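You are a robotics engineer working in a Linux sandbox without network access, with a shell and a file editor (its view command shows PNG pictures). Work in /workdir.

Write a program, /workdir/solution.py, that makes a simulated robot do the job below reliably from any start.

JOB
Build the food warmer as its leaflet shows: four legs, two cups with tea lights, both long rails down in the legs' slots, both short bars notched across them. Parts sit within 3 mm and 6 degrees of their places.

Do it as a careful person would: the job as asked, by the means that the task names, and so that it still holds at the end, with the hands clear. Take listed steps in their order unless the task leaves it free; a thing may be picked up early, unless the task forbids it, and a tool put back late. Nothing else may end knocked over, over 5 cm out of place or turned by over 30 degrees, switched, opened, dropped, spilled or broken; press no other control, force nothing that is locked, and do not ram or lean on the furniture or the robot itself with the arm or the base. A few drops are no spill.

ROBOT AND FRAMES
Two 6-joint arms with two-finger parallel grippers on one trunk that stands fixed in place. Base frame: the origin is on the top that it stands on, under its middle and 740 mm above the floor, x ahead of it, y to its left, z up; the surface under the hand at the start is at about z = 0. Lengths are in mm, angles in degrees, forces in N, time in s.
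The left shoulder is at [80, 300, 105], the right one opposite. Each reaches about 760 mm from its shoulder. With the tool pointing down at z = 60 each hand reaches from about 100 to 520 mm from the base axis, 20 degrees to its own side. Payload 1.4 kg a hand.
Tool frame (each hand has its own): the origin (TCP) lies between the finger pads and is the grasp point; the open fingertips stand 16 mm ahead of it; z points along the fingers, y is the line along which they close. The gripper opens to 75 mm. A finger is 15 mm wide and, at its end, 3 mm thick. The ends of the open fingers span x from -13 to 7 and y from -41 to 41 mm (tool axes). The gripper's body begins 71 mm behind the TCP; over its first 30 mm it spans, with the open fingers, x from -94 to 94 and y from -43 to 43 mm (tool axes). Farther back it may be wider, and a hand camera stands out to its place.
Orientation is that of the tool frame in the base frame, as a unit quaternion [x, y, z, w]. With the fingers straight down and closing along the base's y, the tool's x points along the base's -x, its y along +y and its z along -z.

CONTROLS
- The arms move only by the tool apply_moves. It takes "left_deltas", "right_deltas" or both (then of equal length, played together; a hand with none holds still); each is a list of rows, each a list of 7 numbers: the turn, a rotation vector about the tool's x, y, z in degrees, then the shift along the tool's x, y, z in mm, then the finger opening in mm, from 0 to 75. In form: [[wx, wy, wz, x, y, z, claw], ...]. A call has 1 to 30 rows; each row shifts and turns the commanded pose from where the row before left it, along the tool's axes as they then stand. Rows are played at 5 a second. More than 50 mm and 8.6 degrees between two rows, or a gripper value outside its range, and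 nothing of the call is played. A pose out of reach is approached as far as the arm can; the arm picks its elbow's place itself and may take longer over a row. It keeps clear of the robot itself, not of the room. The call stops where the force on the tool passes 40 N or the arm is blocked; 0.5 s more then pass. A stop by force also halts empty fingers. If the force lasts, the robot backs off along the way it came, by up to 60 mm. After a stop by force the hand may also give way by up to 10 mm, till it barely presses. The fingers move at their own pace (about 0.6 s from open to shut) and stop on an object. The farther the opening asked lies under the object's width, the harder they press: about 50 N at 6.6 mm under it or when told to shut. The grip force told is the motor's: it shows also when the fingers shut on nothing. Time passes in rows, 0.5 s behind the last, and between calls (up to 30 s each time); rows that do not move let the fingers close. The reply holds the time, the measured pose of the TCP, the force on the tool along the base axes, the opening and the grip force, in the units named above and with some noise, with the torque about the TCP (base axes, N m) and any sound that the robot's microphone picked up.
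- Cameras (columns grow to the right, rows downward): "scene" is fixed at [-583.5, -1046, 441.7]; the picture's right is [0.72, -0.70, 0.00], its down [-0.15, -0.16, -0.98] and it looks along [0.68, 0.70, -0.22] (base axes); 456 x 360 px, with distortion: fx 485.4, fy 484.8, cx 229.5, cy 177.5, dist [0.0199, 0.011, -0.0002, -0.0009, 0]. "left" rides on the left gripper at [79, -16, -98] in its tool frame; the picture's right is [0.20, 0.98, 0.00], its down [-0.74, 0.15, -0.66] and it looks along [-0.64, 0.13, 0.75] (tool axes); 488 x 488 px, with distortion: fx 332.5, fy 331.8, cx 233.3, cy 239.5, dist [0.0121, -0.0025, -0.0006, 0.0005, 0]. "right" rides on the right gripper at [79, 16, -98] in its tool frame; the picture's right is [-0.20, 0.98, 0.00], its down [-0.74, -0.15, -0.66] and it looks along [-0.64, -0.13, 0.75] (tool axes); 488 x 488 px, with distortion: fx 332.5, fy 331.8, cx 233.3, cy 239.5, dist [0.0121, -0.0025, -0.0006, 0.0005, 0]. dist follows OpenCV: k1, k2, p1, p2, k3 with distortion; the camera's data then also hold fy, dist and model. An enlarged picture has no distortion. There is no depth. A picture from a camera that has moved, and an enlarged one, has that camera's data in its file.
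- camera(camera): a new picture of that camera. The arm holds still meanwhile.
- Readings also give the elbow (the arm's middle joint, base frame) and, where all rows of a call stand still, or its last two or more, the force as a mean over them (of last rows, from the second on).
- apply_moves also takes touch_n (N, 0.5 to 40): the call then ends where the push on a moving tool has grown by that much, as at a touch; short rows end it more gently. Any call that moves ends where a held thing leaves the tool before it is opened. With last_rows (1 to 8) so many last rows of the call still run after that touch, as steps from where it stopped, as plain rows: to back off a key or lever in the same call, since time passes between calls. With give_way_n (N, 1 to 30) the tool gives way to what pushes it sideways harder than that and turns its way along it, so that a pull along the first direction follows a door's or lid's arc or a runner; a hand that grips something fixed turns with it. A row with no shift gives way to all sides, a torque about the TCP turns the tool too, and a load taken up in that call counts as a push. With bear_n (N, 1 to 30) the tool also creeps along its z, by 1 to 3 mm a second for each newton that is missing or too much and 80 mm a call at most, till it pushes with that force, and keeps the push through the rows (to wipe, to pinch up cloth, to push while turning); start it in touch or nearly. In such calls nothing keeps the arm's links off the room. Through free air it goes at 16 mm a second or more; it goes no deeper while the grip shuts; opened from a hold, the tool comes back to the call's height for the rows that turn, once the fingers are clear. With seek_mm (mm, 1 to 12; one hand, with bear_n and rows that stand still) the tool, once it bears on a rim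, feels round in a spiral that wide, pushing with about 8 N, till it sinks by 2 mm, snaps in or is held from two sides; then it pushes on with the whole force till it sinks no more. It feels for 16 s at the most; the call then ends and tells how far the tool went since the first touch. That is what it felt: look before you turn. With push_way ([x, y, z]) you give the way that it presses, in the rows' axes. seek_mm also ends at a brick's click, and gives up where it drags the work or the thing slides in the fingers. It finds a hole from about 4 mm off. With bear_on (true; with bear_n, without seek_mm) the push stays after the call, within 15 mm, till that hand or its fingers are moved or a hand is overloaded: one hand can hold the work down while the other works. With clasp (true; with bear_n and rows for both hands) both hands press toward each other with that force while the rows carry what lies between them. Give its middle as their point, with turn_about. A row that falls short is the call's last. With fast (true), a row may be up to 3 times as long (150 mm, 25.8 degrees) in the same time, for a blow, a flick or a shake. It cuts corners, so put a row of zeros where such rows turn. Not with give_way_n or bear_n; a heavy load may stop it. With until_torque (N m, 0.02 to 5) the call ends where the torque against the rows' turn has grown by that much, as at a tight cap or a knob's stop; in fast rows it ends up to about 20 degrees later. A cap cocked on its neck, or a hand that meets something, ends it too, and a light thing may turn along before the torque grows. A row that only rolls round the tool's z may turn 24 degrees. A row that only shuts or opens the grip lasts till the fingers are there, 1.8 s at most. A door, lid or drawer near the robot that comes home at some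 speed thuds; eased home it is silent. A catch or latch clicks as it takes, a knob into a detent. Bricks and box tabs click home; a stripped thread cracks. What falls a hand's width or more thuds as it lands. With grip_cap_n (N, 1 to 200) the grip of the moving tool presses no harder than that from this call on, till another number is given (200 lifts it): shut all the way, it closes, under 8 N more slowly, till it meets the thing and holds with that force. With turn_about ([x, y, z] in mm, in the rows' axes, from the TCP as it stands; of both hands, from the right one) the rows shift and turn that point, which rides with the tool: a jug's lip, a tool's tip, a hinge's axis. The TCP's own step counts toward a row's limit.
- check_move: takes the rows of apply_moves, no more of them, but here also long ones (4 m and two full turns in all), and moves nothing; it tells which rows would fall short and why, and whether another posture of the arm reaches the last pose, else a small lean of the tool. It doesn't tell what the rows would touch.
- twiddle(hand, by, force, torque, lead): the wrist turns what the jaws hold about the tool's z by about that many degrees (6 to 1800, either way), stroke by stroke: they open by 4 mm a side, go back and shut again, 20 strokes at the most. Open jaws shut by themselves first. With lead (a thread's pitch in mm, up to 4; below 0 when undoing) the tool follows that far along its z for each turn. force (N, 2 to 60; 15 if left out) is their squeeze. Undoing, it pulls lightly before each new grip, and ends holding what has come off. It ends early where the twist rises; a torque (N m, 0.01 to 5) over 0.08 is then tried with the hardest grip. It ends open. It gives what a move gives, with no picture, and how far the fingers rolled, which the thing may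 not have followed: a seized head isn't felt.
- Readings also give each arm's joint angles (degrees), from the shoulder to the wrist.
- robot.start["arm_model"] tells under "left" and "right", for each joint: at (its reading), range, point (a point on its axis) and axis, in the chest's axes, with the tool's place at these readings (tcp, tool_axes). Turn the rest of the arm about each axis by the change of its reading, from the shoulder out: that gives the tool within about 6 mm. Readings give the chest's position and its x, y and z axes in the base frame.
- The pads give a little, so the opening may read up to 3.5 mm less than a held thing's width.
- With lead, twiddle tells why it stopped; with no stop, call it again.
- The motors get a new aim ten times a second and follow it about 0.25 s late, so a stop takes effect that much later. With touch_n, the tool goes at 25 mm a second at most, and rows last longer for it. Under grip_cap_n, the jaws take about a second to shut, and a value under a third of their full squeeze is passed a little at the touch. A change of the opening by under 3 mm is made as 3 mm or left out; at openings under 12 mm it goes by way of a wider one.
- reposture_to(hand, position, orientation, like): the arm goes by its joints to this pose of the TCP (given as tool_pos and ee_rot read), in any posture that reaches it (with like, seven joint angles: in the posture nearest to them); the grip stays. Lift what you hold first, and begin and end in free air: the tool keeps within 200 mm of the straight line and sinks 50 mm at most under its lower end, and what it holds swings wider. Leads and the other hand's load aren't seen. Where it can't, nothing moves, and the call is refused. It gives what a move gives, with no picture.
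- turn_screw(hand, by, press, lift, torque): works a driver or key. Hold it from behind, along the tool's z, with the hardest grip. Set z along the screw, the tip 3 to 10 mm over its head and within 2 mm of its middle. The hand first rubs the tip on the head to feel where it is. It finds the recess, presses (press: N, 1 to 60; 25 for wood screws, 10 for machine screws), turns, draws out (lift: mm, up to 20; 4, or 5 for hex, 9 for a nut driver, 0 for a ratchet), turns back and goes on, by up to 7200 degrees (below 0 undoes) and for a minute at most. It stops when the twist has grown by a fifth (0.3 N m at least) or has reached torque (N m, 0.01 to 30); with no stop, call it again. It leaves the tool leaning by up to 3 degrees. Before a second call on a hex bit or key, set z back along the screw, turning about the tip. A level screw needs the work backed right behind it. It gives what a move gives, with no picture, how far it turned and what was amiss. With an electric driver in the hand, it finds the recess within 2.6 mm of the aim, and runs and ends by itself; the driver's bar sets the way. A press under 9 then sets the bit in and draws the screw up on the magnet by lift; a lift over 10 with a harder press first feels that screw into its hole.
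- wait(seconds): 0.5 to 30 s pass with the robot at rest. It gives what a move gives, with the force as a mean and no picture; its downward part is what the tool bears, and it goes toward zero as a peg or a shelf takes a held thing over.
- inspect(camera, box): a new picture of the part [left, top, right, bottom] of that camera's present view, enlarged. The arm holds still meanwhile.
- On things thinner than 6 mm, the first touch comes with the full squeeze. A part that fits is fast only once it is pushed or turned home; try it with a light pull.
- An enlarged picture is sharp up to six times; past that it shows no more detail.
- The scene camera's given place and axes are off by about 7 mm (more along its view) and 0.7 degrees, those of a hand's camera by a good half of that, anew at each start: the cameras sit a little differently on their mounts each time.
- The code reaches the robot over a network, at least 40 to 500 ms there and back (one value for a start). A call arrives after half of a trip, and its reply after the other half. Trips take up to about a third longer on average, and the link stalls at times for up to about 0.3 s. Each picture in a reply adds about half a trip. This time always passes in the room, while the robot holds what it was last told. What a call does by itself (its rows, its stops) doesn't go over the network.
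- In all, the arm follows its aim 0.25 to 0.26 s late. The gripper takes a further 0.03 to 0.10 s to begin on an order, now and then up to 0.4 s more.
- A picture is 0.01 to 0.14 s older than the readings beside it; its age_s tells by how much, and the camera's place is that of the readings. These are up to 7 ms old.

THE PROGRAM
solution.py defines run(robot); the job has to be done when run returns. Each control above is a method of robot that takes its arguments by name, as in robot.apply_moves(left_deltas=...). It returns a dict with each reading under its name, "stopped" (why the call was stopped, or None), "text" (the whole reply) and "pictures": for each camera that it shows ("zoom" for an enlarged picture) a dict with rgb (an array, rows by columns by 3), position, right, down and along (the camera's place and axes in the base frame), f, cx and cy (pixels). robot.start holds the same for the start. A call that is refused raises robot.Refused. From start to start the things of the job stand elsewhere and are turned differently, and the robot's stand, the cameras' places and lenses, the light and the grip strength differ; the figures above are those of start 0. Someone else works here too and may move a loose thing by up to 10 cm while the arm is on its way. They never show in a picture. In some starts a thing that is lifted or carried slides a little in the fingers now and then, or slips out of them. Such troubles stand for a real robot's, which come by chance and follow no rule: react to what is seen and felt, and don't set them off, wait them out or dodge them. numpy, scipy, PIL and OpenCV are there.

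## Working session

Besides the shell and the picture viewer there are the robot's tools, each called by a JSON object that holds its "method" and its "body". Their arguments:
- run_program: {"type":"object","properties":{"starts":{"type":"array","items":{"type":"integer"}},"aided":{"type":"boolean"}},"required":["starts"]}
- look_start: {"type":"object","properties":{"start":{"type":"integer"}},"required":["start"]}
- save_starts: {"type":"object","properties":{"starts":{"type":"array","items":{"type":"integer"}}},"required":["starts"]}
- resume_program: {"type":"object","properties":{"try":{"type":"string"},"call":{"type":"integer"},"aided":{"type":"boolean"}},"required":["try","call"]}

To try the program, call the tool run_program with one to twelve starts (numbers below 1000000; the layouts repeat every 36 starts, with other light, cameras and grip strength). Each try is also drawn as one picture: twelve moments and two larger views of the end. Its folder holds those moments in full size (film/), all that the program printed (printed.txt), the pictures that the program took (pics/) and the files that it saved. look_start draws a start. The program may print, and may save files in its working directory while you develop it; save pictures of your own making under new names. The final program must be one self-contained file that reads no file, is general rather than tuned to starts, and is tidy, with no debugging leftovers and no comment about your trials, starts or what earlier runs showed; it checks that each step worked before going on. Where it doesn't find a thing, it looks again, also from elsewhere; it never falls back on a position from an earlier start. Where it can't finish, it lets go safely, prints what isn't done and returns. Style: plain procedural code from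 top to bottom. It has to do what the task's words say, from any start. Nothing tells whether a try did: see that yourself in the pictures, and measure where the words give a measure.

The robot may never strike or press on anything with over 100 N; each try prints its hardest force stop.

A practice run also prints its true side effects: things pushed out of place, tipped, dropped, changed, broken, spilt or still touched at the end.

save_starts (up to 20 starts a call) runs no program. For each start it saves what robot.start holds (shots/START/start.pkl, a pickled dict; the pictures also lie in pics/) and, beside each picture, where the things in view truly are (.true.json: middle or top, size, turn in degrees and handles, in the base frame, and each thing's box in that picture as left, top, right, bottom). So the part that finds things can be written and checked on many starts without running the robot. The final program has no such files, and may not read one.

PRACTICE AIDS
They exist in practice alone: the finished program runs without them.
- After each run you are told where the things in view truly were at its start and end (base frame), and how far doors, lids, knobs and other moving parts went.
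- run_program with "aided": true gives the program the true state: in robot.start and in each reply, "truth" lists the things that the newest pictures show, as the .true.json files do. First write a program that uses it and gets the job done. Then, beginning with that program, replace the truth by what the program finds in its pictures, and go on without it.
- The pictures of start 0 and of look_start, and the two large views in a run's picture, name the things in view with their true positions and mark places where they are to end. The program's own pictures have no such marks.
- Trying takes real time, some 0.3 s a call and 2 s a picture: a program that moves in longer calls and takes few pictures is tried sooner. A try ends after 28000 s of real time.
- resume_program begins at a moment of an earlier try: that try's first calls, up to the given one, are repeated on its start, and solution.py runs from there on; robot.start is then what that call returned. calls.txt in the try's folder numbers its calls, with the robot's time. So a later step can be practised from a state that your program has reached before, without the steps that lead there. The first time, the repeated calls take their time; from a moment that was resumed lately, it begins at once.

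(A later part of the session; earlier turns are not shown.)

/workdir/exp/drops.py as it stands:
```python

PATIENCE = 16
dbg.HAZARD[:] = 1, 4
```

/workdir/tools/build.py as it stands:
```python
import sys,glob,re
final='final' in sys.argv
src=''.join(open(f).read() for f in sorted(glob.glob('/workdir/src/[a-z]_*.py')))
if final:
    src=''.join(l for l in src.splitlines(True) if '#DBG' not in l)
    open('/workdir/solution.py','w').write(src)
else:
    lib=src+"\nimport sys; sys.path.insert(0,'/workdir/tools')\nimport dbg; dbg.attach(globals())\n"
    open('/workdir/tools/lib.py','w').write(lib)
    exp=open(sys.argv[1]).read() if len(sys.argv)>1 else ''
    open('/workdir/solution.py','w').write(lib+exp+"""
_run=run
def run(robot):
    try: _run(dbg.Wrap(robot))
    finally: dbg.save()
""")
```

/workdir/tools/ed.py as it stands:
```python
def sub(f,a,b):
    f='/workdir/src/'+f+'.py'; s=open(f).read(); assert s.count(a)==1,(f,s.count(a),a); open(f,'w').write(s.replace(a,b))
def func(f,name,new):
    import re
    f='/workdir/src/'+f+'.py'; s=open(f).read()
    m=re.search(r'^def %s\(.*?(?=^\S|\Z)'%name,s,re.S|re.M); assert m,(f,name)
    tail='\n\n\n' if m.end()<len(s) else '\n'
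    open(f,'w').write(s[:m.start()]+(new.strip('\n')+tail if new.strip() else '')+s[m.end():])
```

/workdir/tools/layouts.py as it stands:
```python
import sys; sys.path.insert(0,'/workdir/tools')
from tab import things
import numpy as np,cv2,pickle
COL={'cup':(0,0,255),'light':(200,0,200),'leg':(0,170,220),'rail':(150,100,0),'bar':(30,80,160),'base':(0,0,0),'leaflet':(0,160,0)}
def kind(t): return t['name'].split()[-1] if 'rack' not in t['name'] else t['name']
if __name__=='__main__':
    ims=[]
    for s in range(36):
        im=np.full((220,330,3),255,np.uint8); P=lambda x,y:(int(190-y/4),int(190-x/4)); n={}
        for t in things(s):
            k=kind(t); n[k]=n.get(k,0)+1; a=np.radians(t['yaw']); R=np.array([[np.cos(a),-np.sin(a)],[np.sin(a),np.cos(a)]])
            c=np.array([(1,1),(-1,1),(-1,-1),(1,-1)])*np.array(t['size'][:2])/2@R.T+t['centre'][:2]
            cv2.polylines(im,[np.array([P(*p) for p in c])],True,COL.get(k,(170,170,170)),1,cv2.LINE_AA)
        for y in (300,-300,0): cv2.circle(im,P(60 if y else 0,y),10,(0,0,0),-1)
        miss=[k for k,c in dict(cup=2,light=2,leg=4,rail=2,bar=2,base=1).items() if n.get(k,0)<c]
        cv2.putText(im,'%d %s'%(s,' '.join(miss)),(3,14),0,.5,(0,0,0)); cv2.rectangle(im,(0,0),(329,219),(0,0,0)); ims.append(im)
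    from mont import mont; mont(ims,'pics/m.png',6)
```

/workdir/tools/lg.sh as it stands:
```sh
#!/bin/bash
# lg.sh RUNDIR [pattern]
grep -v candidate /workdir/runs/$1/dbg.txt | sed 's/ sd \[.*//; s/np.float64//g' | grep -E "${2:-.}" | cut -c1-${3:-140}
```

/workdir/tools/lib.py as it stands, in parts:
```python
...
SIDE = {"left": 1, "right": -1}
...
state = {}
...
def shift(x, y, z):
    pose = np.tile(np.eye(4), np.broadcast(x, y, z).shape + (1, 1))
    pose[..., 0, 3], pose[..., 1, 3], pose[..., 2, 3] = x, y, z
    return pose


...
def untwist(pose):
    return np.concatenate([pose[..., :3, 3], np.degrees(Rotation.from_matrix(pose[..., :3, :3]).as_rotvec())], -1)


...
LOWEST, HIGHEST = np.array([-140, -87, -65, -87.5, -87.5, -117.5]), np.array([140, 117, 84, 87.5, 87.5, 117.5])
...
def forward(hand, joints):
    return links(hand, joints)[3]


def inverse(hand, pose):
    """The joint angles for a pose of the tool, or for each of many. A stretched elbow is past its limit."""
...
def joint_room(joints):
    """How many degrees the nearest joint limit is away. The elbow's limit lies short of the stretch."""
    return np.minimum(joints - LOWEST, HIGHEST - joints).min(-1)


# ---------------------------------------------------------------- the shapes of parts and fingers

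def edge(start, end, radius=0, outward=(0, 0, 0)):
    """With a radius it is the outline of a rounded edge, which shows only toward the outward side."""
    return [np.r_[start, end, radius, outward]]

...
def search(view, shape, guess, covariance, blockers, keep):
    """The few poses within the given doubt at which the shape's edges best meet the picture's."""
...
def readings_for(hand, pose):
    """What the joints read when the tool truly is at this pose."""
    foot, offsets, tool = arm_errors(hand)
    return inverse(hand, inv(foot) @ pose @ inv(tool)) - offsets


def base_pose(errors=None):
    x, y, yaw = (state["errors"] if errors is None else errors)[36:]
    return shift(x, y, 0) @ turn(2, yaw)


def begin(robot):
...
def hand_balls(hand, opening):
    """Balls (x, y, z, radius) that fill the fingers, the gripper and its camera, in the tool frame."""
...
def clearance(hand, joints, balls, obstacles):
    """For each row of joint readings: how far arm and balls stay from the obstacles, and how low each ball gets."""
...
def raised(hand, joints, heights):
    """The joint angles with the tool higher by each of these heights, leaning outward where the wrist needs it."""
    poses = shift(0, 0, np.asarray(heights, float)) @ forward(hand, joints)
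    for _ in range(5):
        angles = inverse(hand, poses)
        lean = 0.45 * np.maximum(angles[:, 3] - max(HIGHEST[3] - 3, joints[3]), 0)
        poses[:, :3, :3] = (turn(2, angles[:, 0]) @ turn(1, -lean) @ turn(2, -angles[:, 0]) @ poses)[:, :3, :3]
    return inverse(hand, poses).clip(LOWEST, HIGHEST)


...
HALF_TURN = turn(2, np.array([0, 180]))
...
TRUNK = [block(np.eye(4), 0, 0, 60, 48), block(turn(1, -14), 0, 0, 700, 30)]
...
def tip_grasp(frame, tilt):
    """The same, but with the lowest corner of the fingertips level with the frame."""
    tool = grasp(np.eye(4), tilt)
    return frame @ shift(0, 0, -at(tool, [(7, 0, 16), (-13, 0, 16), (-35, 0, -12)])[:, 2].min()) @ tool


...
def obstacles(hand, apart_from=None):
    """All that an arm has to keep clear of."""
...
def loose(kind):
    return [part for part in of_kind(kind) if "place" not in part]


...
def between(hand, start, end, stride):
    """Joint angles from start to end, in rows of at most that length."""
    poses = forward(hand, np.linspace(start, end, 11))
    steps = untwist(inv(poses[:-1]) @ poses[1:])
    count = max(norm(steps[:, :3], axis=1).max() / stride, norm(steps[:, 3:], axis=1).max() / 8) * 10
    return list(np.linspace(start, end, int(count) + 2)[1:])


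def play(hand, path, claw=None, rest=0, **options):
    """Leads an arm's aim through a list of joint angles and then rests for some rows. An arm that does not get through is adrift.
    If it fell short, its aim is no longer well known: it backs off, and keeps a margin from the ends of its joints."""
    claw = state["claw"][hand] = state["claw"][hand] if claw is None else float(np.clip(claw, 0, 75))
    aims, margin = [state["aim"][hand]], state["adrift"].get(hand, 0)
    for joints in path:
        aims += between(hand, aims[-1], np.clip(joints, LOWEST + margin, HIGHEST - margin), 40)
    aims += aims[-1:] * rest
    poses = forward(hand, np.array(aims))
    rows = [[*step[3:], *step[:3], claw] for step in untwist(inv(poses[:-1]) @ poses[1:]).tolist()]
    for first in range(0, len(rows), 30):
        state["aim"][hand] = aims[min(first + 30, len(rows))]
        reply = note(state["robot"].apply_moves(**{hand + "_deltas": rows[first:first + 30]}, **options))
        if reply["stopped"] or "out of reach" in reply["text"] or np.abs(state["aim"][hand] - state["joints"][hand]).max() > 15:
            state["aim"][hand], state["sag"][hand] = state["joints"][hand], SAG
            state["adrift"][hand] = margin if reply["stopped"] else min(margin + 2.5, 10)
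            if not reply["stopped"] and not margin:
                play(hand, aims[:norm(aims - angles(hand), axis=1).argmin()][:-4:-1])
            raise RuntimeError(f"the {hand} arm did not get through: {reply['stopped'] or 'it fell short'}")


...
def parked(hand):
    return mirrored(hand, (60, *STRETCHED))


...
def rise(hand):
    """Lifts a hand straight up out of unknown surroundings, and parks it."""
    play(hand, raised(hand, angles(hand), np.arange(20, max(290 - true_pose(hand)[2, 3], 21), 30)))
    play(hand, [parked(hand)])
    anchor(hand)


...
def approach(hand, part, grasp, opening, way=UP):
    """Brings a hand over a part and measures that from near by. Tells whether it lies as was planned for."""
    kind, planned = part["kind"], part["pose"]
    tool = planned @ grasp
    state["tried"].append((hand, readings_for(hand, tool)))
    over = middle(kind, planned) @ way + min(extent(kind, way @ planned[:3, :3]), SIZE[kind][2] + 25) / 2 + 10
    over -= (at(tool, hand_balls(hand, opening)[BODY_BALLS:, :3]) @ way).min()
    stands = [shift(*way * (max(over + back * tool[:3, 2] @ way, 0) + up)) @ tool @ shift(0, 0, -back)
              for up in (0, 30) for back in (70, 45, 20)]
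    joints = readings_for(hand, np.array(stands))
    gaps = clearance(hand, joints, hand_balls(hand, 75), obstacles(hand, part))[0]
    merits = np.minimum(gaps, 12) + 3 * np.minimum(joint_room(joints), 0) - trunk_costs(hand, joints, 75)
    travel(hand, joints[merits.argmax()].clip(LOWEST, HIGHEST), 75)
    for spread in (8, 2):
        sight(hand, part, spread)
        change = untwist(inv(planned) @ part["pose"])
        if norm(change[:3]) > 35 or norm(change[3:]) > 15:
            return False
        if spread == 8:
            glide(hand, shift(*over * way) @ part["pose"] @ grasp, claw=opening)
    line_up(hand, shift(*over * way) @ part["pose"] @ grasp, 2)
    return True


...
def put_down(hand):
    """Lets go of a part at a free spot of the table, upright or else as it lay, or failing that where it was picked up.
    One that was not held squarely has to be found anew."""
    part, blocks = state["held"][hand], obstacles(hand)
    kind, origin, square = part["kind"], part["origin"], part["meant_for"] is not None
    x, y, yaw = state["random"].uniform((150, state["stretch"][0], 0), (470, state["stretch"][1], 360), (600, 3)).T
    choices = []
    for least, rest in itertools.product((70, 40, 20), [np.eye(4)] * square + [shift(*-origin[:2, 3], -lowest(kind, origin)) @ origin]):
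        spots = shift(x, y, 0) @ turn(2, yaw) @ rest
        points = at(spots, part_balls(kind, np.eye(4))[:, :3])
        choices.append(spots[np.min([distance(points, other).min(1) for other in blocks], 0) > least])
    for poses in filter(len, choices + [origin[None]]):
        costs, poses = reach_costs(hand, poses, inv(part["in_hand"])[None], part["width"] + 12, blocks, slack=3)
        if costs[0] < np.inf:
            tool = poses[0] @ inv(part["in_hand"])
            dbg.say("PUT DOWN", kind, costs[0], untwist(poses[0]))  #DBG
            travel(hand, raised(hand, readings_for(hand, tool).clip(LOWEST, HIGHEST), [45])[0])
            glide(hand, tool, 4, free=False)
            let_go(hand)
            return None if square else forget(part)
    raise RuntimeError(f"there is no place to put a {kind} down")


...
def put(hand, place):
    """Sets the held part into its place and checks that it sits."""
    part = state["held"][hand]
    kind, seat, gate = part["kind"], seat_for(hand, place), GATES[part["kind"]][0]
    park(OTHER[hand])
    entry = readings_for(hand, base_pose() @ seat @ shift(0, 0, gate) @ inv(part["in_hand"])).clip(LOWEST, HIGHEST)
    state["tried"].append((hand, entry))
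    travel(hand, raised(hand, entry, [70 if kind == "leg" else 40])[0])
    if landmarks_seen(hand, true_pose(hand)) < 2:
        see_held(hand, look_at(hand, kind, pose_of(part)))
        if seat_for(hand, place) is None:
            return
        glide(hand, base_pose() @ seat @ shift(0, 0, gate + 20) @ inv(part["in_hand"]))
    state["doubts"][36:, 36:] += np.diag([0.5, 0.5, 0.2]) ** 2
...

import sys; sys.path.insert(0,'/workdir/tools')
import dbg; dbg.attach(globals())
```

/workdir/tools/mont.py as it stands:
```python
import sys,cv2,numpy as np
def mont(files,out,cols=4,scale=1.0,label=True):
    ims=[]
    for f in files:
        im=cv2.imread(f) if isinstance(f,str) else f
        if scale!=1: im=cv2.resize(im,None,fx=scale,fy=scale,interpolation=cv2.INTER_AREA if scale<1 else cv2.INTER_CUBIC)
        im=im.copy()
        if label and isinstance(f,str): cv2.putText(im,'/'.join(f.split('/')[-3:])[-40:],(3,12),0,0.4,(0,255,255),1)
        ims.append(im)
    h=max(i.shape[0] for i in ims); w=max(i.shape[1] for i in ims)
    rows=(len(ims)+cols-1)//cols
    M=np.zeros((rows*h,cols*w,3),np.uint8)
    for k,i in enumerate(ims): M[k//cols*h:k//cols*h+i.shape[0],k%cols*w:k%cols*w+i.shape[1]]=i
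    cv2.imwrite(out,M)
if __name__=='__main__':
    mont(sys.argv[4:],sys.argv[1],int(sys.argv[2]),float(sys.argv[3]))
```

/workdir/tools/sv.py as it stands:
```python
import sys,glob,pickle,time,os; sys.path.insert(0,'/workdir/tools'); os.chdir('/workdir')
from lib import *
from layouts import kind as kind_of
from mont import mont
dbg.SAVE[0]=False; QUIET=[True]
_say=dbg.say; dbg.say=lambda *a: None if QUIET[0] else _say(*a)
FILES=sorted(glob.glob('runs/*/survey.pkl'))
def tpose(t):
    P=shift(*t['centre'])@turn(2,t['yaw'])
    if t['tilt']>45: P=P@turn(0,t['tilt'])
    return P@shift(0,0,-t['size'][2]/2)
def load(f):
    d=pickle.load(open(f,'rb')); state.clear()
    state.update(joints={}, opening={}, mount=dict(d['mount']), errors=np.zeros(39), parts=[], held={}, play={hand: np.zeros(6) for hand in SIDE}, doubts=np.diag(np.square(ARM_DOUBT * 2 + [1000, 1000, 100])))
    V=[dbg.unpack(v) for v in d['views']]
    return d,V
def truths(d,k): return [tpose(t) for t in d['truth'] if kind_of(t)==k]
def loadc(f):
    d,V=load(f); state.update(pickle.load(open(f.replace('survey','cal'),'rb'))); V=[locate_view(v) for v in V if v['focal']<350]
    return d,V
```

```bash
cd /workdir; ls runs/*/map.pkl; cat > tools/t42.py <<'E'
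from sv import *
import re
np.set_printoptions(precision=0,suppress=True,linewidth=170)
M=pickle.load(open(sorted(glob.glob('runs/*/map.pkl'))[-1],'rb'))
for w,p,c,t in M[:3]: print(w,t[:600])
state.update(errors=np.zeros(39))
import collections
R=collections.defaultdict(list)
for what,path,claw,text in M:
    m=re.search(r"row (\d+): ([^;]*); short by (\S+) mm",text)
    if not m or 'body' not in m[2] or int(m[1])<7: continue
    i=int(m[1])-1; f=np.clip(float(m[3])/7,0,1); q=path[i]*(1-f)+path[i-1]*f
    B=hand_balls('left',claw); B2=np.c_[B[:,:3],B[:,3].clip(max=10)]
    per=[clearance('left',q[None],B2,[b])[0][0] for b in TRUNK]
    R[what].append((min(per),np.argmin(per)))
for k,v in R.items():
    v=np.array(v); print(k,len(v),np.percentile(v[:,0],[0,5,25,50,75,95,100]),np.bincount(v[:,1].astype(int)))
E
python tools/t42.py
```

```text
runs/025_start0/map.pkl
trunk left hand would fall short: row 22, 23, 24, 25, 26, 27, 28, 29 (row 22: the arm would meet the robot's body; short by 9.0 mm and 0.0 degrees; no clear posture reaches the last pose from here; it does with the tool turned by [-20.0, 16.0, -15.0] degrees about the base axes)
trunk left hand would fall short: row 22, 23, 24, 25, 26, 27, 28, 29 (row 22: the arm would meet the robot's body; short by 6.0 mm and 0.0 degrees; no clear posture reaches the last pose from here)
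trunk left hand would fall short: row 25, 26, 27, 28, 29 (row 25: the arm would meet the robot's body; short by 10.0 mm and 0.0 degrees; no clear posture reaches the last pose from here)
trunk 316 [-25.  -7.   1.  10.  19.  27.  38.] [136 178   1   1]
mast 78 [-21. -10.  -4.   1.   8.  22.  30.] [ 0 78]
foot 105 [-10.  -4.   9.  19.  27.  37.  47.] [ 1  0 22 82]
other 9 [-2. -1.  1.  3. 12. 20. 24.] [1 4 0 0 2 2]
```

```bash
cd /workdir; cat > exp/map2.py <<'E'


def run(robot):
    import pickle
    begin(robot)
    for hand in SIDE:
        rise(hand)
    keep = {k: state[k] for k in ("aim", "joints", "robot")}
    state.update(pickle.load(open("/workdir/runs/028_start28/ck/0548.pkl", "rb"))["state"], **keep)
    part, out = loose("bar")[0], []
    grasps = np.array([s @ tip_grasp(shift(x, 0, 14), t) for s in HALF_TURN for x in (-72, -62, -40, -12, 12, 40, 62, 72) for t in range(-63, 70, 7)])
    for hand in SIDE:
        tools = part["pose"] @ grasps
        Q = readings_for(hand, tools)
        gaps, lows = clearance(hand, Q, hand_balls(hand, 26), obstacles(hand, part))
        for i in np.flatnonzero((joint_room(Q) > 0) & (lows.min(1) > 0)):
            path = np.r_[np.linspace(parked(hand), raised(hand, Q[i], [150])[0], 6), raised(hand, Q[i], np.arange(120, -1, -10))]
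            poses = forward(hand, path)
            rows = [[*s[3:], *s[:3], 26] for s in untwist(inv(poses[:-1]) @ poses[1:]).tolist()]
            text = robot.check_move(**{hand + "_deltas": rows})["text"]
            out.append((hand, Q[i], tools[i], gaps[i], text))
    pickle.dump(out, open("map2.pkl", "wb"))
E
python tools/build.py exp/map2.py
```

```text
(no output)
```

{"method": "run_program", "body": {"starts": [28], "aided": true}}

```text
start 28: the program ran to its end; ended at 50 s after 185 calls; force stops 0; side effects: none; picture: runs/029_start28/film.png
truly, at the start (base frame, mm): cast iron warmer base middle [368.0, 42.0, 18.0], turned -91.0 degrees; slotted brass leg middle [448.0, 293.0, 52.0], turned -93.0 degrees; slotted brass leg middle [512.0, 289.0, 52.0], turned -3.0 degrees; slotted brass leg middle [445.0, 229.0, 52.0], turned -3.0 degrees; slotted brass leg middle [508.0, 225.0, 52.0], turned -93.0 degrees; long steel rail middle [357.0, -256.0, 20.0], turned -86.0 degrees; short copper bar middle [277.0, -261.0, 20.0], turned -86.0 degrees; long steel rail middle [416.0, -275.0, 20.0], turned -104.0 degrees; short copper bar middle [131.0, -272.0, 12.0], turned 92.0 degrees; red candle cup middle [521.0, 89.0, 10.0], turned 62.0 degrees; tea light middle [207.0, -91.0, 12.0], turned -7.0 degrees; leg rack middle [478.0, 259.0, 14.0], turned -93.0 degrees; bar rack middle [337.0, -257.0, 9.0], turned -86.0 degrees; warmer leaflet middle [583.0, -315.0, 133.0], turned -90.0 degrees; white nozzle middle [311.0, -486.0, 28.0], turned -90.0 degrees; nozzle cradle middle [321.0, -485.0, 14.0], turned -90.0 degrees
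truly, at the end (base frame, mm): cast iron warmer base middle [368.0, 42.0, 18.0], turned -91.0 degrees; slotted brass leg middle [448.0, 293.0, 52.0], turned -93.0 degrees; slotted brass leg middle [512.0, 289.0, 52.0], turned -3.0 degrees; slotted brass leg middle [445.0, 229.0, 52.0], turned -3.0 degrees; slotted brass leg middle [508.0, 225.0, 52.0], turned -93.0 degrees; long steel rail middle [357.0, -256.0, 20.0], turned -86.0 degrees; short copper bar middle [277.0, -261.0, 20.0], turned -86.0 degrees; red candle cup middle [251.0, 213.0, 10.0], turned 2.0 degrees; long steel rail middle [416.0, -275.0, 20.0], turned -104.0 degrees; short copper bar middle [131.0, -272.0, 12.0], turned 92.0 degrees; red candle cup middle [521.0, 89.0, 10.0], turned 62.0 degrees; tea light middle [207.0, -91.0, 12.0], turned -7.0 degrees; square post middle [435.0, -545.0, 104.0], turned -90.0 degrees; square post middle [435.0, -645.0, 104.0], turned -90.0 degrees; round plunger rod middle [435.0, -595.0, 72.0], turned -90.0 degrees; white nozzle middle [311.0, -486.0, 28.0], turned -90.0 degrees
```

```bash
cd /workdir; python - <<'E'
import pickle,re,numpy as np
np.set_printoptions(precision=0,suppress=True,linewidth=170)
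M=pickle.load(open('runs/029_start28/map2.pkl','rb')); print(len(M))
for h,q,T,g,t in M:
    m=re.search(r"\(row (\d+): ([^;]*);.*",t)
    s=(m[1]+' '+m[2][-12:]+(' NOPOSE' if 'no clear posture' in t else ' other')) if m else t[:60]
    if not m or 'no clear' not in t or int(m[1])>15: print(h[0],q,T[:3,3],round(g),s)
E
```

```text
179
```

```bash
cd /workdir; python - <<'E'
import pickle,re,numpy as np,collections
np.set_printoptions(precision=0,suppress=True,linewidth=170)
M=pickle.load(open('runs/029_start28/map2.pkl','rb')); C=collections.Counter()
for h,q,T,g,t in M:
    m=re.search(r"\(row (\d+): ([^;]*);.*",t); C[h,m[1],m[2][-12:]]+=1
print(sorted(C.items())); 
for h,q,T,g,t in sorted(M,key=lambda x:-x[3])[:6]: print(h,q,T[:3,3],round(g),t[t.index('('):])
print(pickle.load(open("/workdir/runs/028_start28/ck/0548.pkl", "rb"))["state"]['errors'].round(1))
E
ls runs/028_start28/film
```

```text
[(('left', '15', "robot's body"), 3), (('left', '5', 'he other arm'), 19), (('left', '6', 'he other arm'), 4), (('left', '8', 'he other arm'), 2), (('right', '10', 'he shoulder)'), 1), (('right', '10', "robot's body"), 4), (('right', '11', "robot's body"), 3), (('right', '12', "robot's body"), 10), (('right', '13', "robot's body"), 8), (('right', '14', "robot's body"), 16), (('right', '6', 'he shoulder)'), 38), (('right', '6', "robot's body"), 37), (('right', '7', 'he shoulder)'), 4), (('right', '7', "robot's body"), 18), (('right', '8', 'he shoulder)'), 1), (('right', '8', "robot's body"), 7), (('right', '9', "robot's body"), 4)]
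left [-81.  27.  14.  -0.  -4.   2.] [ 128. -210.   30.] 14 (row 15: the arm would meet the robot's body; short by 5.0 mm and 0.0 degrees; no clear posture reaches the last pose from here)
left [-81.  28.   8.  12.  -4.   3.] [ 128. -201.   31.] 14 (row 15: the arm would meet the robot's body; short by 6.0 mm and 0.0 degrees; no clear posture reaches the last pose from here)
left [-81.  25.  17.  -1.  -4.   2.] [ 128. -200.   30.] 14 (row 15: the arm would meet the robot's body; short by 5.0 mm and 0.0 degrees; no clear posture reaches the last pose from here)
left [-82.  30.   5.  13.  -4.   2.] [ 128. -211.   31.] 7 (row 5: the arm would meet the other arm; short by 9.0 mm and 2.0 degrees; no clear posture reaches the last pose from here)
left [-82.  32.  -3.  25.  -3.   3.] [ 128. -201.   32.] 6 (row 5: the arm would meet the other arm; short by 9.0 mm and 2.0 degrees; no clear posture reaches the last pose from here)
right [ 79.   2.  43.  64.  -5. -14.] [ 128. -206.   35.] 1 (row 14: the arm would meet the robot's body; short by 8.0 mm and 0.0 degrees; no clear posture reaches the last pose from here; it does with the tool turned by [-10.0, -11.0, 4.0] degrees about the base axes)
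[  2.   2.  -1.   0.  -0.   0.   0.   0.  -0.   0.  -1.   2.  -1.  -0.  -1.   0.  -0.   0.  25.  -4.  -4.  -1.  -0.   0.   0.   1.  -0.   7.  -0.   2.  -1.   0.  -0.
  -0.  -0.   0. 368.  41. -91.]
00_0s.png
01_37s.png
02_71s.png
03_148s.png
04_244s.png
05_342s.png
06_484s.png
07_672s.png
08_882s.png
09_1088s.png
10_1277s.png
11_1448s.png
```

View /workdir/runs/028_start28/film.png

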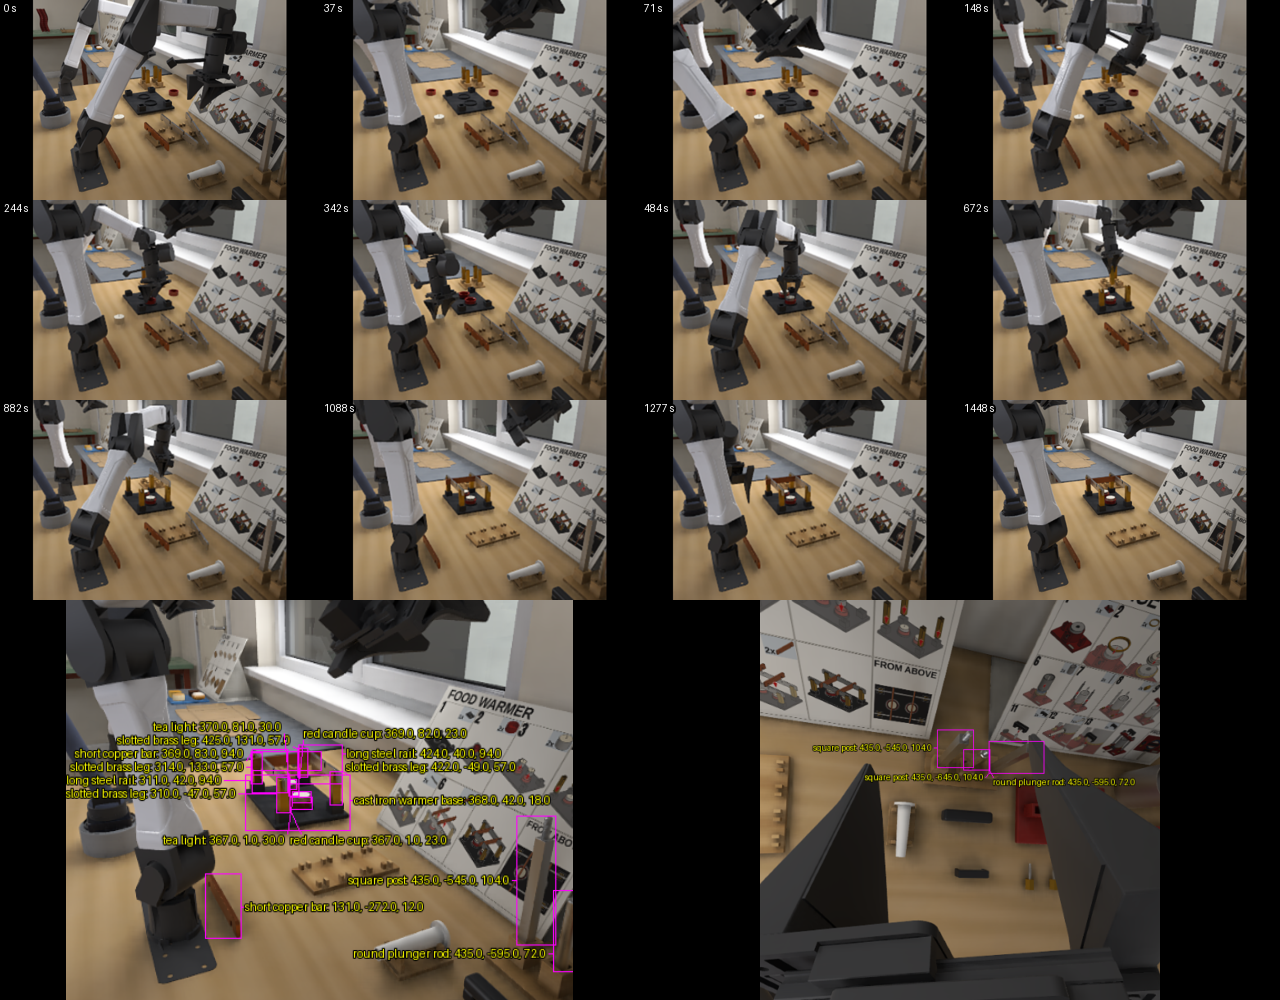

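```bash
cd /workdir; cat > /tmp/e2.py <<'E'
import sys; sys.path.insert(0,'/workdir/tools')
from ed import *
sub('a_geometry','''    return np.minimum(joints - LOWEST, HIGHEST - joints).min(-1)
''','''    return np.minimum(joints - LOWEST, HIGHEST - joints).min(-1)


def limited(joints, margin=0):
    """Joint angles brought within their limits. An arm that would stretch too far draws its wrist straight back."""
    excess = (LOWEST[2] + margin - joints[..., 2:3]).clip(0)
    return (joints + excess * (0, -0.49, 1, -0.51, 0, 0)).clip(LOWEST + margin, HIGHEST - margin)
''')
sub('e_room','return inverse(hand, poses).clip(LOWEST, HIGHEST)','return limited(inverse(hand, poses))')
sub('h_move','np.clip(joints, LOWEST + margin, HIGHEST - margin), 40)','limited(joints, margin), 40)')
sub('h_move','''norm(steps[:, 3:], axis=1).max() / 8) * 10''','''norm(steps[:, 3:], axis=1).max() / 8, np.abs(end - start).max() / 80) * 10''')
sub('j_work','joints[merits.argmax()].clip(LOWEST, HIGHEST), 75','limited(joints[merits.argmax()]), 75')
sub('j_work','readings_for(hand, tool).clip(LOWEST, HIGHEST), [45]','limited(readings_for(hand, tool)), [45]')
sub('j_work','entry = readings_for(hand, base_pose() @ seat @ shift(0, 0, gate) @ inv(part["in_hand"])).clip(LOWEST, HIGHEST)','entry = limited(readings_for(hand, base_pose() @ seat @ shift(0, 0, gate) @ inv(part["in_hand"])))')
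E
python /tmp/e2.py; python tools/build.py exp/drops.py; python - <<'E'
import sys; sys.path.insert(0,'/workdir/tools')
from lib import *
np.set_printoptions(precision=1,suppress=True)
for q in ([24.,58,-76.2,90,40,-48],[0,45.,-70,80,0,0]):
    q=np.array(q); print(forward('left',q)[:3,3],forward('left',limited(q))[:3,3],forward('left',q.clip(LOWEST,HIGHEST))[:3,3])
E
```

```text
[482.9 577.9 157.9] [480.9 577.  156.7] [472.  573.  110.1]
[565.2 300.  227.5] [563.8 300.  226.4] [558.4 300.  201.7]
```

{"method": "run_program", "body": {"starts": [36,39,41,43,45,48], "aided": true}}

```text
start 36: the program ran to its end; ended at 1507 s after 607 calls; force stops 0; side effects: none; picture: runs/030_start36/film.png
truly, at the start (base frame, mm): cast iron warmer base middle [347.0, 20.0, 18.0], turned -80.0 degrees; slotted brass leg middle [424.0, 292.0, 52.0], turned -104.0 degrees; slotted brass leg middle [486.0, 277.0, 52.0], turned -14.0 degrees; slotted brass leg middle [409.0, 230.0, 52.0], turned -14.0 degrees; slotted brass leg middle [471.0, 215.0, 52.0], turned -104.0 degrees; long steel rail middle [233.0, -299.0, 12.0], turned -96.0 degrees; short copper bar middle [139.0, -109.0, 12.0], turned -102.0 degrees; red candle cup middle [305.0, 284.0, 10.0], turned 53.0 degrees; tea light middle [156.0, 156.0, 12.0], turned 61.0 degrees; long steel rail middle [520.0, 27.0, 12.0], turned -79.0 degrees; short copper bar middle [350.0, -273.0, 20.0], turned -91.0 degrees; red candle cup middle [207.0, -82.0, 10.0], turned 89.0 degrees; tea light middle [317.0, 365.0, 12.0], turned 96.0 degrees; bar rack middle [370.0, -273.0, 9.0], turned -91.0 degrees; leg rack middle [447.0, 254.0, 14.0], turned -104.0 degrees; warmer leaflet middle [583.0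, -315.0, 133.0], turned -90.0 degrees
truly, at the end (base frame, mm): cast iron warmer base middle [347.0, 20.0, 18.0], turned -80.0 degrees; slotted brass leg middle [424.0, 292.0, 52.0], turned -104.0 degrees; slotted brass leg middle [486.0, 277.0, 52.0], turned -14.0 degrees; slotted brass leg middle [409.0, 230.0, 52.0], turned -14.0 degrees; slotted brass leg middle [471.0, 215.0, 52.0], turned -104.0 degrees; long steel rail middle [233.0, -299.0, 12.0], turned -96.0 degrees; short copper bar middle [139.0, -109.0, 12.0], turned -102.0 degrees; red candle cup middle [340.0, 58.0, 23.0], turned 32.0 degrees; tea light middle [352.0, -20.0, 30.0], turned -33.0 degrees; long steel rail middle [520.0, 27.0, 12.0], turned -79.0 degrees; short copper bar middle [350.0, -273.0, 20.0], turned -91.0 degrees; red candle cup middle [353.0, -20.0, 23.0], turned 55.0 degrees; tea light middle [341.0, 58.0, 39.0], turned 53.0 degrees; square post middle [435.0, -545.0, 104.0], turned -90.0 degrees; square post middle [435.0, -645.0, 104.0], turned -90.0 degrees; round plunger rod middle [435.0, -595.0, 72.0], turned -90.0 degrees
truly, parts that move: third window handle turns from 0 (shut) to 90 (open) degrees: 0 at the start, 0 to 0 on the way, 0 at the end; brown pizza box lid flap turns from 90 (shut) to 0 (open) degrees: 0 at the start, 0 to 0 on the way, 0 at the end
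the left arm did not get through: FORCED the held thing left the tool
a light does not sit in its place
a light is no longer where it was
a light is no longer where it was
no light is within reach
the right arm did not get through: FORCED the held thing left the tool
a light does not sit in its place
no light is within reach
no light is within reach
no light is within reach
the right arm did not get through: FORCED the held thing left the tool
a light does not sit in its place
no light is within reach
no light is within reach
Not in place: light, leg, leg, leg, leg, rail, rail, bar, bar

start 39: the program ran to its end; ended at 1458 s after 648 calls; force stops 0; side effects: none; picture: runs/030_start39/film.png
truly, at the start (base frame, mm): cast iron warmer base middle [316.0, 23.0, 18.0], turned -89.0 degrees; slotted brass leg middle [423.0, 266.0, 52.0], turned -107.0 degrees; slotted brass leg middle [484.0, 247.0, 52.0], turned -17.0 degrees; slotted brass leg middle [404.0, 205.0, 52.0], turned -17.0 degrees; slotted brass leg middle [466.0, 186.0, 52.0], turned -107.0 degrees; long steel rail middle [373.0, -227.0, 20.0], turned -110.0 degrees; short copper bar middle [113.0, -136.0, 12.0], turned -90.0 degrees; red candle cup middle [308.0, 222.0, 10.0], turned -44.0 degrees; tea light middle [331.0, 312.0, 12.0], turned -158.0 degrees; long steel rail middle [410.0, -240.0, 20.0], turned -110.0 degrees; short copper bar middle [242.0, -353.0, 12.0], turned 30.0 degrees; red candle cup middle [475.0, 2.0, 10.0], turned 111.0 degrees; tea light middle [115.0, 31.0, 12.0], turned -59.0 degrees; leg rack middle [444.0, 226.0, 14.0], turned -107.0 degrees; bar rack middle [354.0, -220.0, 9.0], turned -110.0 degrees; warmer leaflet middle [583.0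, -315.0, 133.0], turned -90.0 degrees
truly, at the end (base frame, mm): cast iron warmer base middle [316.0, 23.0, 18.0], turned -89.0 degrees; slotted brass leg middle [259.0, 112.0, 57.0], turned -89.0 degrees; slotted brass leg middle [371.0, 113.0, 57.0], turned -89.0 degrees; slotted brass leg middle [374.0, -67.0, 57.0], turned -89.0 degrees; slotted brass leg middle [262.0, -68.0, 57.0], turned -89.0 degrees; long steel rail middle [261.0, 22.0, 94.0], turned -89.0 degrees; short copper bar middle [317.0, -19.0, 94.0], turned 1.0 degrees; red candle cup middle [317.0, -18.0, 23.0], turned -73.0 degrees; tea light middle [318.0, -19.0, 30.0], turned -86.0 degrees; long steel rail middle [373.0, 24.0, 94.0], turned -89.0 degrees; short copper bar middle [316.0, 65.0, 94.0], turned 1.0 degrees; red candle cup middle [316.0, 62.0, 23.0], turned 172.0 degrees; tea light middle [316.0, 63.0, 30.0], turned 61.0 degrees; square post middle [435.0, -545.0, 104.0], turned -90.0 degrees; square post middle [435.0, -645.0, 104.0], turned -90.0 degrees; round plunger rod middle [435.0, -595.0, 72.0], turned -90.0 degrees
truly, parts that move: third window handle turns from 0 (shut) to 90 (open) degrees: 0 at the start, 0 to 0 on the way, 0 at the end
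the left arm did not get through: FORCED the held thing left the tool
the left arm did not get through: FORCED the held thing left the tool
the left arm did not get through: FORCED the held thing left the tool
the left arm did not get through: FORCED the held thing left the tool
The food warmer is built.

start 41: the program ran to its end; ended at 1644 s after 758 calls; force stops 0; side effects: none; picture: runs/030_start41/film.png
truly, at the start (base frame, mm): cast iron warmer base middle [333.0, 137.0, 18.0], turned -89.0 degrees; slotted brass leg middle [394.0, 363.0, 52.0], turned -77.0 degrees; slotted brass leg middle [456.0, 377.0, 52.0], turned 13.0 degrees; slotted brass leg middle [408.0, 300.0, 52.0], turned 13.0 degrees; slotted brass leg middle [470.0, 315.0, 52.0], turned -77.0 degrees; long steel rail middle [358.0, -160.0, 19.0], turned -58.0 degrees; short copper bar middle [542.0, 159.0, 12.0], turned 148.0 degrees; red candle cup middle [201.0, 84.0, 10.0], turned 68.0 degrees; tea light middle [243.0, 325.0, 12.0], turned 162.0 degrees; long steel rail middle [449.0, -113.0, 20.0], turned -93.0 degrees; short copper bar middle [158.0, -121.0, 12.0], turned -104.0 degrees; red candle cup middle [551.0, 389.0, 10.0], turned 16.0 degrees; tea light middle [202.0, 391.0, 12.0], turned 106.0 degrees; leg rack middle [432.0, 339.0, 14.0], turned -77.0 degrees; white nozzle middle [311.0, -386.0, 28.0], turned -90.0 degrees; square post middle [435.0, -445.0, 104.0], turned -90.0 degrees
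truly, at the end (base frame, mm): cast iron warmer base middle [333.0, 137.0, 18.0], turned -89.0 degrees; slotted brass leg middle [278.0, 46.0, 57.0], turned -89.0 degrees; slotted brass leg middle [388.0, 228.0, 57.0], turned -89.0 degrees; slotted brass leg middle [390.0, 48.0, 57.0], turned 91.0 degrees; slotted brass leg middle [276.0, 226.0, 57.0], turned 91.0 degrees; long steel rail middle [389.0, 138.0, 94.0], turned -89.0 degrees; short copper bar middle [334.0, 95.0, 94.0], turned -178.0 degrees; red candle cup middle [331.0, 177.0, 23.0], turned 142.0 degrees; tea light middle [331.0, 97.0, 30.0], turned 93.0 degrees; long steel rail middle [277.0, 135.0, 94.0], turned -89.0 degrees; short copper bar middle [333.0, 179.0, 94.0], turned 2.0 degrees; red candle cup middle [332.0, 97.0, 23.0], turned -66.0 degrees; tea light middle [331.0, 178.0, 30.0], turned 17.0 degrees; square post middle [435.0, -445.0, 104.0], turned -90.0 degrees; square post middle [435.0, -545.0, 104.0], turned -90.0 degrees; round plunger rod middle [435.0, -495.0, 72.0], turned -90.0 degrees
the left arm did not get through: stopped in row 12 (left hand): the held thing left the tool; the commanded pose is now the measured one
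the left arm did not get through: FORCED the held thing left the tool
the left arm did not get through: FORCED the held thing left the tool
the right arm did not get through: FORCED the held thing left the tool
the left arm did not get through: FORCED the held thing left the tool
The food warmer is built.

start 43: the program ran to its end; ended at 1888 s after 875 calls; force stops 0; side effects: none; picture: runs/030_start43/film.png
truly, at the start (base frame, mm): cast iron warmer base middle [342.0, 30.0, 18.0], turned -90.0 degrees; slotted brass leg middle [385.0, 272.0, 52.0], turned -67.0 degrees; slotted brass leg middle [444.0, 298.0, 52.0], turned 23.0 degrees; slotted brass leg middle [410.0, 214.0, 52.0], turned 23.0 degrees; slotted brass leg middle [469.0, 239.0, 52.0], turned -67.0 degrees; long steel rail middle [337.0, -244.0, 20.0], turned -70.0 degrees; short copper bar middle [262.0, -271.0, 20.0], turned -70.0 degrees; red candle cup middle [279.0, 222.0, 10.0], turned -139.0 degrees; tea light middle [303.0, 296.0, 12.0], turned 97.0 degrees; long steel rail middle [436.0, -254.0, 12.0], turned -92.0 degrees; short copper bar middle [211.0, 31.0, 12.0], turned -71.0 degrees; red candle cup middle [493.0, -36.0, 10.0], turned 154.0 degrees; tea light middle [134.0, -66.0, 12.0], turned 157.0 degrees; leg rack middle [427.0, 256.0, 14.0], turned -67.0 degrees; bar rack middle [318.0, -250.0, 9.0], turned -70.0 degrees; warmer leaflet middle [583.0, -315.0, 133.0], turned -90.0 degrees
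truly, at the end (base frame, mm): cast iron warmer base middle [342.0, 30.0, 18.0], turned -90.0 degrees; slotted brass leg middle [286.0, -60.0, 57.0], turned -90.0 degrees; slotted brass leg middle [398.0, -60.0, 57.0], turned -90.0 degrees; slotted brass leg middle [398.0, 120.0, 57.0], turned -90.0 degrees; slotted brass leg middle [286.0, 120.0, 57.0], turned -90.0 degrees; long steel rail middle [287.0, 31.0, 94.0], turned -90.0 degrees; short copper bar middle [343.0, 73.0, 94.0], turned -1.0 degrees; red candle cup middle [343.0, 70.0, 23.0], turned 161.0 degrees; tea light middle [343.0, 69.0, 30.0], turned -25.0 degrees; long steel rail middle [399.0, 30.0, 94.0], turned 90.0 degrees; short copper bar middle [342.0, -11.0, 94.0], turned 179.0 degrees; red candle cup middle [342.0, -10.0, 23.0], turned -163.0 degrees; tea light middle [342.0, -10.0, 30.0], turned 142.0 degrees; square post middle [435.0, -545.0, 104.0], turned -90.0 degrees; square post middle [435.0, -645.0, 104.0], turned -90.0 degrees; round plunger rod middle [435.0, -595.0, 72.0], turned -90.0 degrees
truly, parts that move: third window handle turns from 0 (shut) to 90 (open) degrees: 0 at the start, 0 to 0 on the way, 0 at the end
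the right arm did not get through: FORCED the held thing left the tool
the left arm did not get through: FORCED the held thing left the tool
the right arm did not get through: FORCED the held thing left the tool
a rail does not sit in its place
the left arm did not get through: FORCED the held thing left the tool
a bar does not go in
a bar does not go in
The food warmer is built.

start 45: the program ran to its end; ended at 1656 s after 713 calls; force stops 0; side effects: none; picture: runs/030_start45/film.png
truly, at the start (base frame, mm): cast iron warmer base middle [226.0, 129.0, 18.0], turned -114.0 degrees; slotted brass leg middle [286.0, 413.0, 52.0], turned -80.0 degrees; slotted brass leg middle [350.0, 424.0, 52.0], turned 10.0 degrees; slotted brass leg middle [297.0, 350.0, 52.0], turned 10.0 degrees; slotted brass leg middle [360.0, 361.0, 52.0], turned -80.0 degrees; long steel rail middle [493.0, 56.0, 12.0], turned 172.0 degrees; short copper bar middle [235.0, -57.0, 12.0], turned -163.0 degrees; red candle cup middle [520.0, 234.0, 10.0], turned -30.0 degrees; tea light middle [426.0, 263.0, 12.0], turned 85.0 degrees; long steel rail middle [161.0, -119.0, 12.0], turned -2.0 degrees; short copper bar middle [355.0, -159.0, 20.0], turned -101.0 degrees; red candle cup middle [440.0, 144.0, 10.0], turned -157.0 degrees; tea light middle [194.0, 358.0, 12.0], turned -168.0 degrees; white nozzle middle [311.0, -386.0, 28.0], turned -90.0 degrees; square post middle [435.0, -445.0, 104.0], turned -90.0 degrees; leg rack middle [323.0, 387.0, 14.0], turned -80.0 degrees
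truly, at the end (base frame, mm): cast iron warmer base middle [226.0, 129.0, 18.0], turned -114.0 degrees; slotted brass leg middle [212.0, 234.0, 57.0], turned 66.0 degrees; slotted brass leg middle [314.0, 189.0, 57.0], turned 66.0 degrees; slotted brass leg middle [139.0, 70.0, 57.0], turned 66.0 degrees; slotted brass leg middle [241.0, 24.0, 57.0], turned -114.0 degrees; long steel rail middle [176.0, 153.0, 94.0], turned 66.0 degrees; short copper bar middle [210.0, 91.0, 94.0], turned 156.0 degrees; red candle cup middle [242.0, 166.0, 23.0], turned -54.0 degrees; tea light middle [210.0, 93.0, 30.0], turned 61.0 degrees; long steel rail middle [278.0, 107.0, 94.0], turned 66.0 degrees; short copper bar middle [245.0, 168.0, 94.0], turned -24.0 degrees; red candle cup middle [210.0, 93.0, 23.0], turned -165.0 degrees; tea light middle [243.0, 166.0, 30.0], turned 63.0 degrees; square post middle [435.0, -445.0, 104.0], turned -90.0 degrees; square post middle [435.0, -545.0, 104.0], turned -90.0 degrees; round plunger rod middle [435.0, -495.0, 72.0], turned -90.0 degrees
the left arm did not get through: FORCED the held thing left the tool
a leg does not sit in its place
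the left arm did not get through: FORCED the held thing left the tool
the left arm did not get through: FORCED the held thing left the tool
the left arm did not get through: FORCED the held thing left the tool
a leg cannot be brought to its place as it was held
The food warmer is built.

start 48: the program ran to its end; ended at 1482 s after 697 calls; force stops 0; side effects: none; picture: runs/030_start48/film.png
truly, at the start (base frame, mm): cast iron warmer base middle [280.0, 49.0, 18.0], turned -96.0 degrees; slotted brass leg middle [379.0, 281.0, 52.0], turned -96.0 degrees; slotted brass leg middle [443.0, 274.0, 52.0], turned -6.0 degrees; slotted brass leg middle [372.0, 217.0, 52.0], turned -6.0 degrees; slotted brass leg middle [436.0, 210.0, 52.0], turned -96.0 degrees; long steel rail middle [394.0, -271.0, 12.0], turned -100.0 degrees; short copper bar middle [173.0, -254.0, 20.0], turned -80.0 degrees; red candle cup middle [291.0, 265.0, 10.0], turned -128.0 degrees; tea light middle [320.0, 362.0, 12.0], turned -26.0 degrees; long steel rail middle [291.0, -233.0, 20.0], turned -80.0 degrees; short copper bar middle [213.0, -247.0, 20.0], turned -80.0 degrees; tea light middle [527.0, 110.0, 12.0], turned 19.0 degrees; leg rack middle [407.0, 245.0, 14.0], turned -96.0 degrees; warmer leaflet middle [582.0, -293.0, 133.0], turned -89.0 degrees; bar rack middle [232.0, -243.0, 9.0], turned -80.0 degrees; white nozzle middle [311.0, -486.0, 28.0], turned -90.0 degrees
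truly, at the end (base frame, mm): cast iron warmer base middle [280.0, 49.0, 18.0], turned -96.0 degrees; slotted brass leg middle [215.0, -36.0, 57.0], turned -96.0 degrees; slotted brass leg middle [326.0, -47.0, 57.0], turned -96.0 degrees; slotted brass leg middle [233.0, 144.0, 57.0], turned -96.0 degrees; slotted brass leg middle [345.0, 132.0, 57.0], turned -95.0 degrees; long steel rail middle [225.0, 54.0, 94.0], turned -96.0 degrees; short copper bar middle [276.0, 7.0, 94.0], turned -6.0 degrees; red candle cup middle [275.0, 10.0, 23.0], turned 106.0 degrees; tea light middle [284.0, 88.0, 30.0], turned -85.0 degrees; long steel rail middle [336.0, 43.0, 94.0], turned -96.0 degrees; short copper bar middle [284.0, 90.0, 94.0], turned -6.0 degrees; red candle cup middle [284.0, 88.0, 23.0], turned -127.0 degrees; tea light middle [276.0, 9.0, 30.0], turned -1.0 degrees; square post middle [435.0, -545.0, 104.0], turned -90.0 degrees; square post middle [435.0, -645.0, 104.0], turned -90.0 degrees; round plunger rod middle [435.0, -595.0, 72.0], turned -90.0 degrees
truly, parts that move: brown pizza box lid flap turns from 90 (shut) to 0 (open) degrees: 0 at the start, 0 to 0 on the way, 0 at the end; third window handle turns from 0 (shut) to 90 (open) degrees: 0 at the start, 0 to 0 on the way, 0 at the end
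the left arm did not get through: stopped in row 9 (left hand): the held thing left the tool; the commanded pose is now the measured one
the left arm did not get through: FORCED the held thing left the tool
a light does not sit in its place
the fingers missed a light
the left arm did not get through: FORCED the held thing left the tool
the right arm did not get through: FORCED the held thing left the tool
The food warmer is built.
```

```bash
cd /workdir; tools/lg.sh 030_start36 "TROUBLE|DROP|CHECK light|jobs light|detours|clearing|DRAG|PUT|sight.*light|gripped light|candidate" 190 | sed -n 1,90p
```

```text
[144  369s] jobs light [('right', 2, (6.3)), ('left', 3, (6.1))]
[150  380s] sight 0.78 light(158,156) e[ 2. -0.  2.] y0 t0
[153  385s] sight 0.72 light(155,156) e[-1. -0.  1.] y0 t0
[157  389s] gripped light 36.60
[177  422s] CHECK light 0.79 [-0.3  -0.89  0.33  0.02  0.08  0.  ] free 0.79 [ -0.28  -1.03   0.46   0.     0.13 104.98]
[177  422s] jobs light [('left', 3, (6.1))]
[182  432s] sight 0.83 light(316,367) e[-1.  2.  1.] y0 t0
[185  437s] sight 0.77 light(316,367) e[-1.  2.  1.] y0 t0
[188  440s] gripped light 36.80
[192  448s] DROP light left [336.99  54.65 131.52] [337.8, 64.5, 99.8]
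[192  448s] TROUBLE the left arm did not get through: FORCED the held thing left the tool
[199  463s] CHECK light 0.20 [-1.55 -1.83 -0.17  0.05 -0.01 -0.  ] free 0.50 [ 0.69 -1.54 40.45 -6.42 -3.97 44.87]
[202  473s] CHECK light 0.19 [-0.52 -0.44  0.16  0.11  0.16  0.  ] free 0.38 [   0.11   -8.7    25.85 -173.67    0.06   -2.06]
[205  482s] CHECK light 0.12 [-0.76  0.12  0.06 -0.01  0.18  0.  ] free 0.29 [ -1.1    5.93  47.34 -10.77  -2.75  43.78]
[205  482s] TROUBLE a light does not sit in its place
[214  504s] jobs light [('right', 3, (14.6))]
[219  514s] sight 0.20 light(356,51) e[ 15.  -8. -26.] y0 t180
[219  514s] TROUBLE a light is no longer where it was
[265  627s] jobs light []
[265  638s] detours light [('left', (17.8))]
[271  656s] sight 0.24 light(274,422) e[-43.  57.   8.] y0 t92
[271  656s] TROUBLE a light is no longer where it was
[304  757s] jobs light []
[304  757s] clearing light 0
[304  760s] TROUBLE no light is within reach
[313  794s] jobs light []
[313  811s] detours light [('right', (28.2))]
[319  828s] sight 0.75 light(341,57) e[-0. -2.  1.] y0 t42
[322  832s] sight 0.80 light(341,58) e[-0. -1.  1.] y0 t42
[325  835s] gripped light 37.00
[326  838s] DROP light right [332.94  61.66  31.76] [339.1, 62.8, 85.7]
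[326  838s] TROUBLE the right arm did not get through: FORCED the held thing left the tool
[335  857s] CHECK light 0.18 [-1.52 -1.72 -0.09  0.03 -0.03 -0.  ] free 0.31 [  -0.62   -0.74   33.   -179.03    0.      0.78]
[338  867s] CHECK light 0.17 [-0.88 -0.97 -0.17  0.02 -0.07 -0.  ] free 0.40 [  -0.04   -7.3    23.49 -176.31    0.     -0.41]
[341  876s] CHECK light 0.16 [-1.61 -1.49 -0.23 -0.03 -0.07 -0.  ] free 0.45 [  -0.4    -9.92   29.39 -174.61   -0.14    2.31]
[341  876s] TROUBLE a light does not sit in its place
[353  908s] jobs light []
[353  908s] clearing light 0
[353  911s] TROUBLE no light is within reach
[362  938s] jobs light []
[362  938s] clearing light 0
[362  940s] TROUBLE no light is within reach
[432 1104s] jobs light []
[432 1104s] clearing light 0
[432 1106s] TROUBLE no light is within reach
[441 1140s] jobs light []
[441 1141s] detours light [('left', (26.6))]
[444 1149s] sight 0.80 light(339,59) e[-2.  1.  0.] y0 t40
[444 1149s] jobs light [('right', 3, (10.0))]
[449 1162s] sight 0.77 light(341,56) e[ 0. -2. -0.] y0 t40
[452 1166s] sight 0.79 light(340,58) e[-1.  0. -0.] y0 t40
[455 1169s] gripped light 37.00
[456 1172s] DROP light right [332.75  60.76  28.79] [348.9, 50.2, 81.6]
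[456 1172s] TROUBLE the right arm did not get through: FORCED the held thing left the tool
[463 1187s] CHECK light 0.19 [-2.43 -1.57  0.2   0.01 -0.13  0.  ] free 0.24 [ -2.16  -0.8   25.79 177.07   0.01   1.05]
[466 1197s] CHECK light 0.21 [-0.55 -2.57  0.3   0.83 -0.12 -0.  ] free 0.37 [  -1.2    -9.92   24.4  -178.2     1.62    1.57]
[469 1205s] CHECK light 0.18 [-0.9  -2.43 -0.24 -0.02  0.13 -0.  ] free 0.38 [  -1.56   -6.31   23.48 -172.13    0.89    2.34]
[469 1205s] TROUBLE a light does not sit in its place
[539 1354s] jobs light []
[539 1354s] clearing light 0
[539 1354s] TROUBLE no light is within reach
[607 1519s] jobs light []
[607 1519s] clearing light 0
[607 1519s] TROUBLE no light is within reach
```

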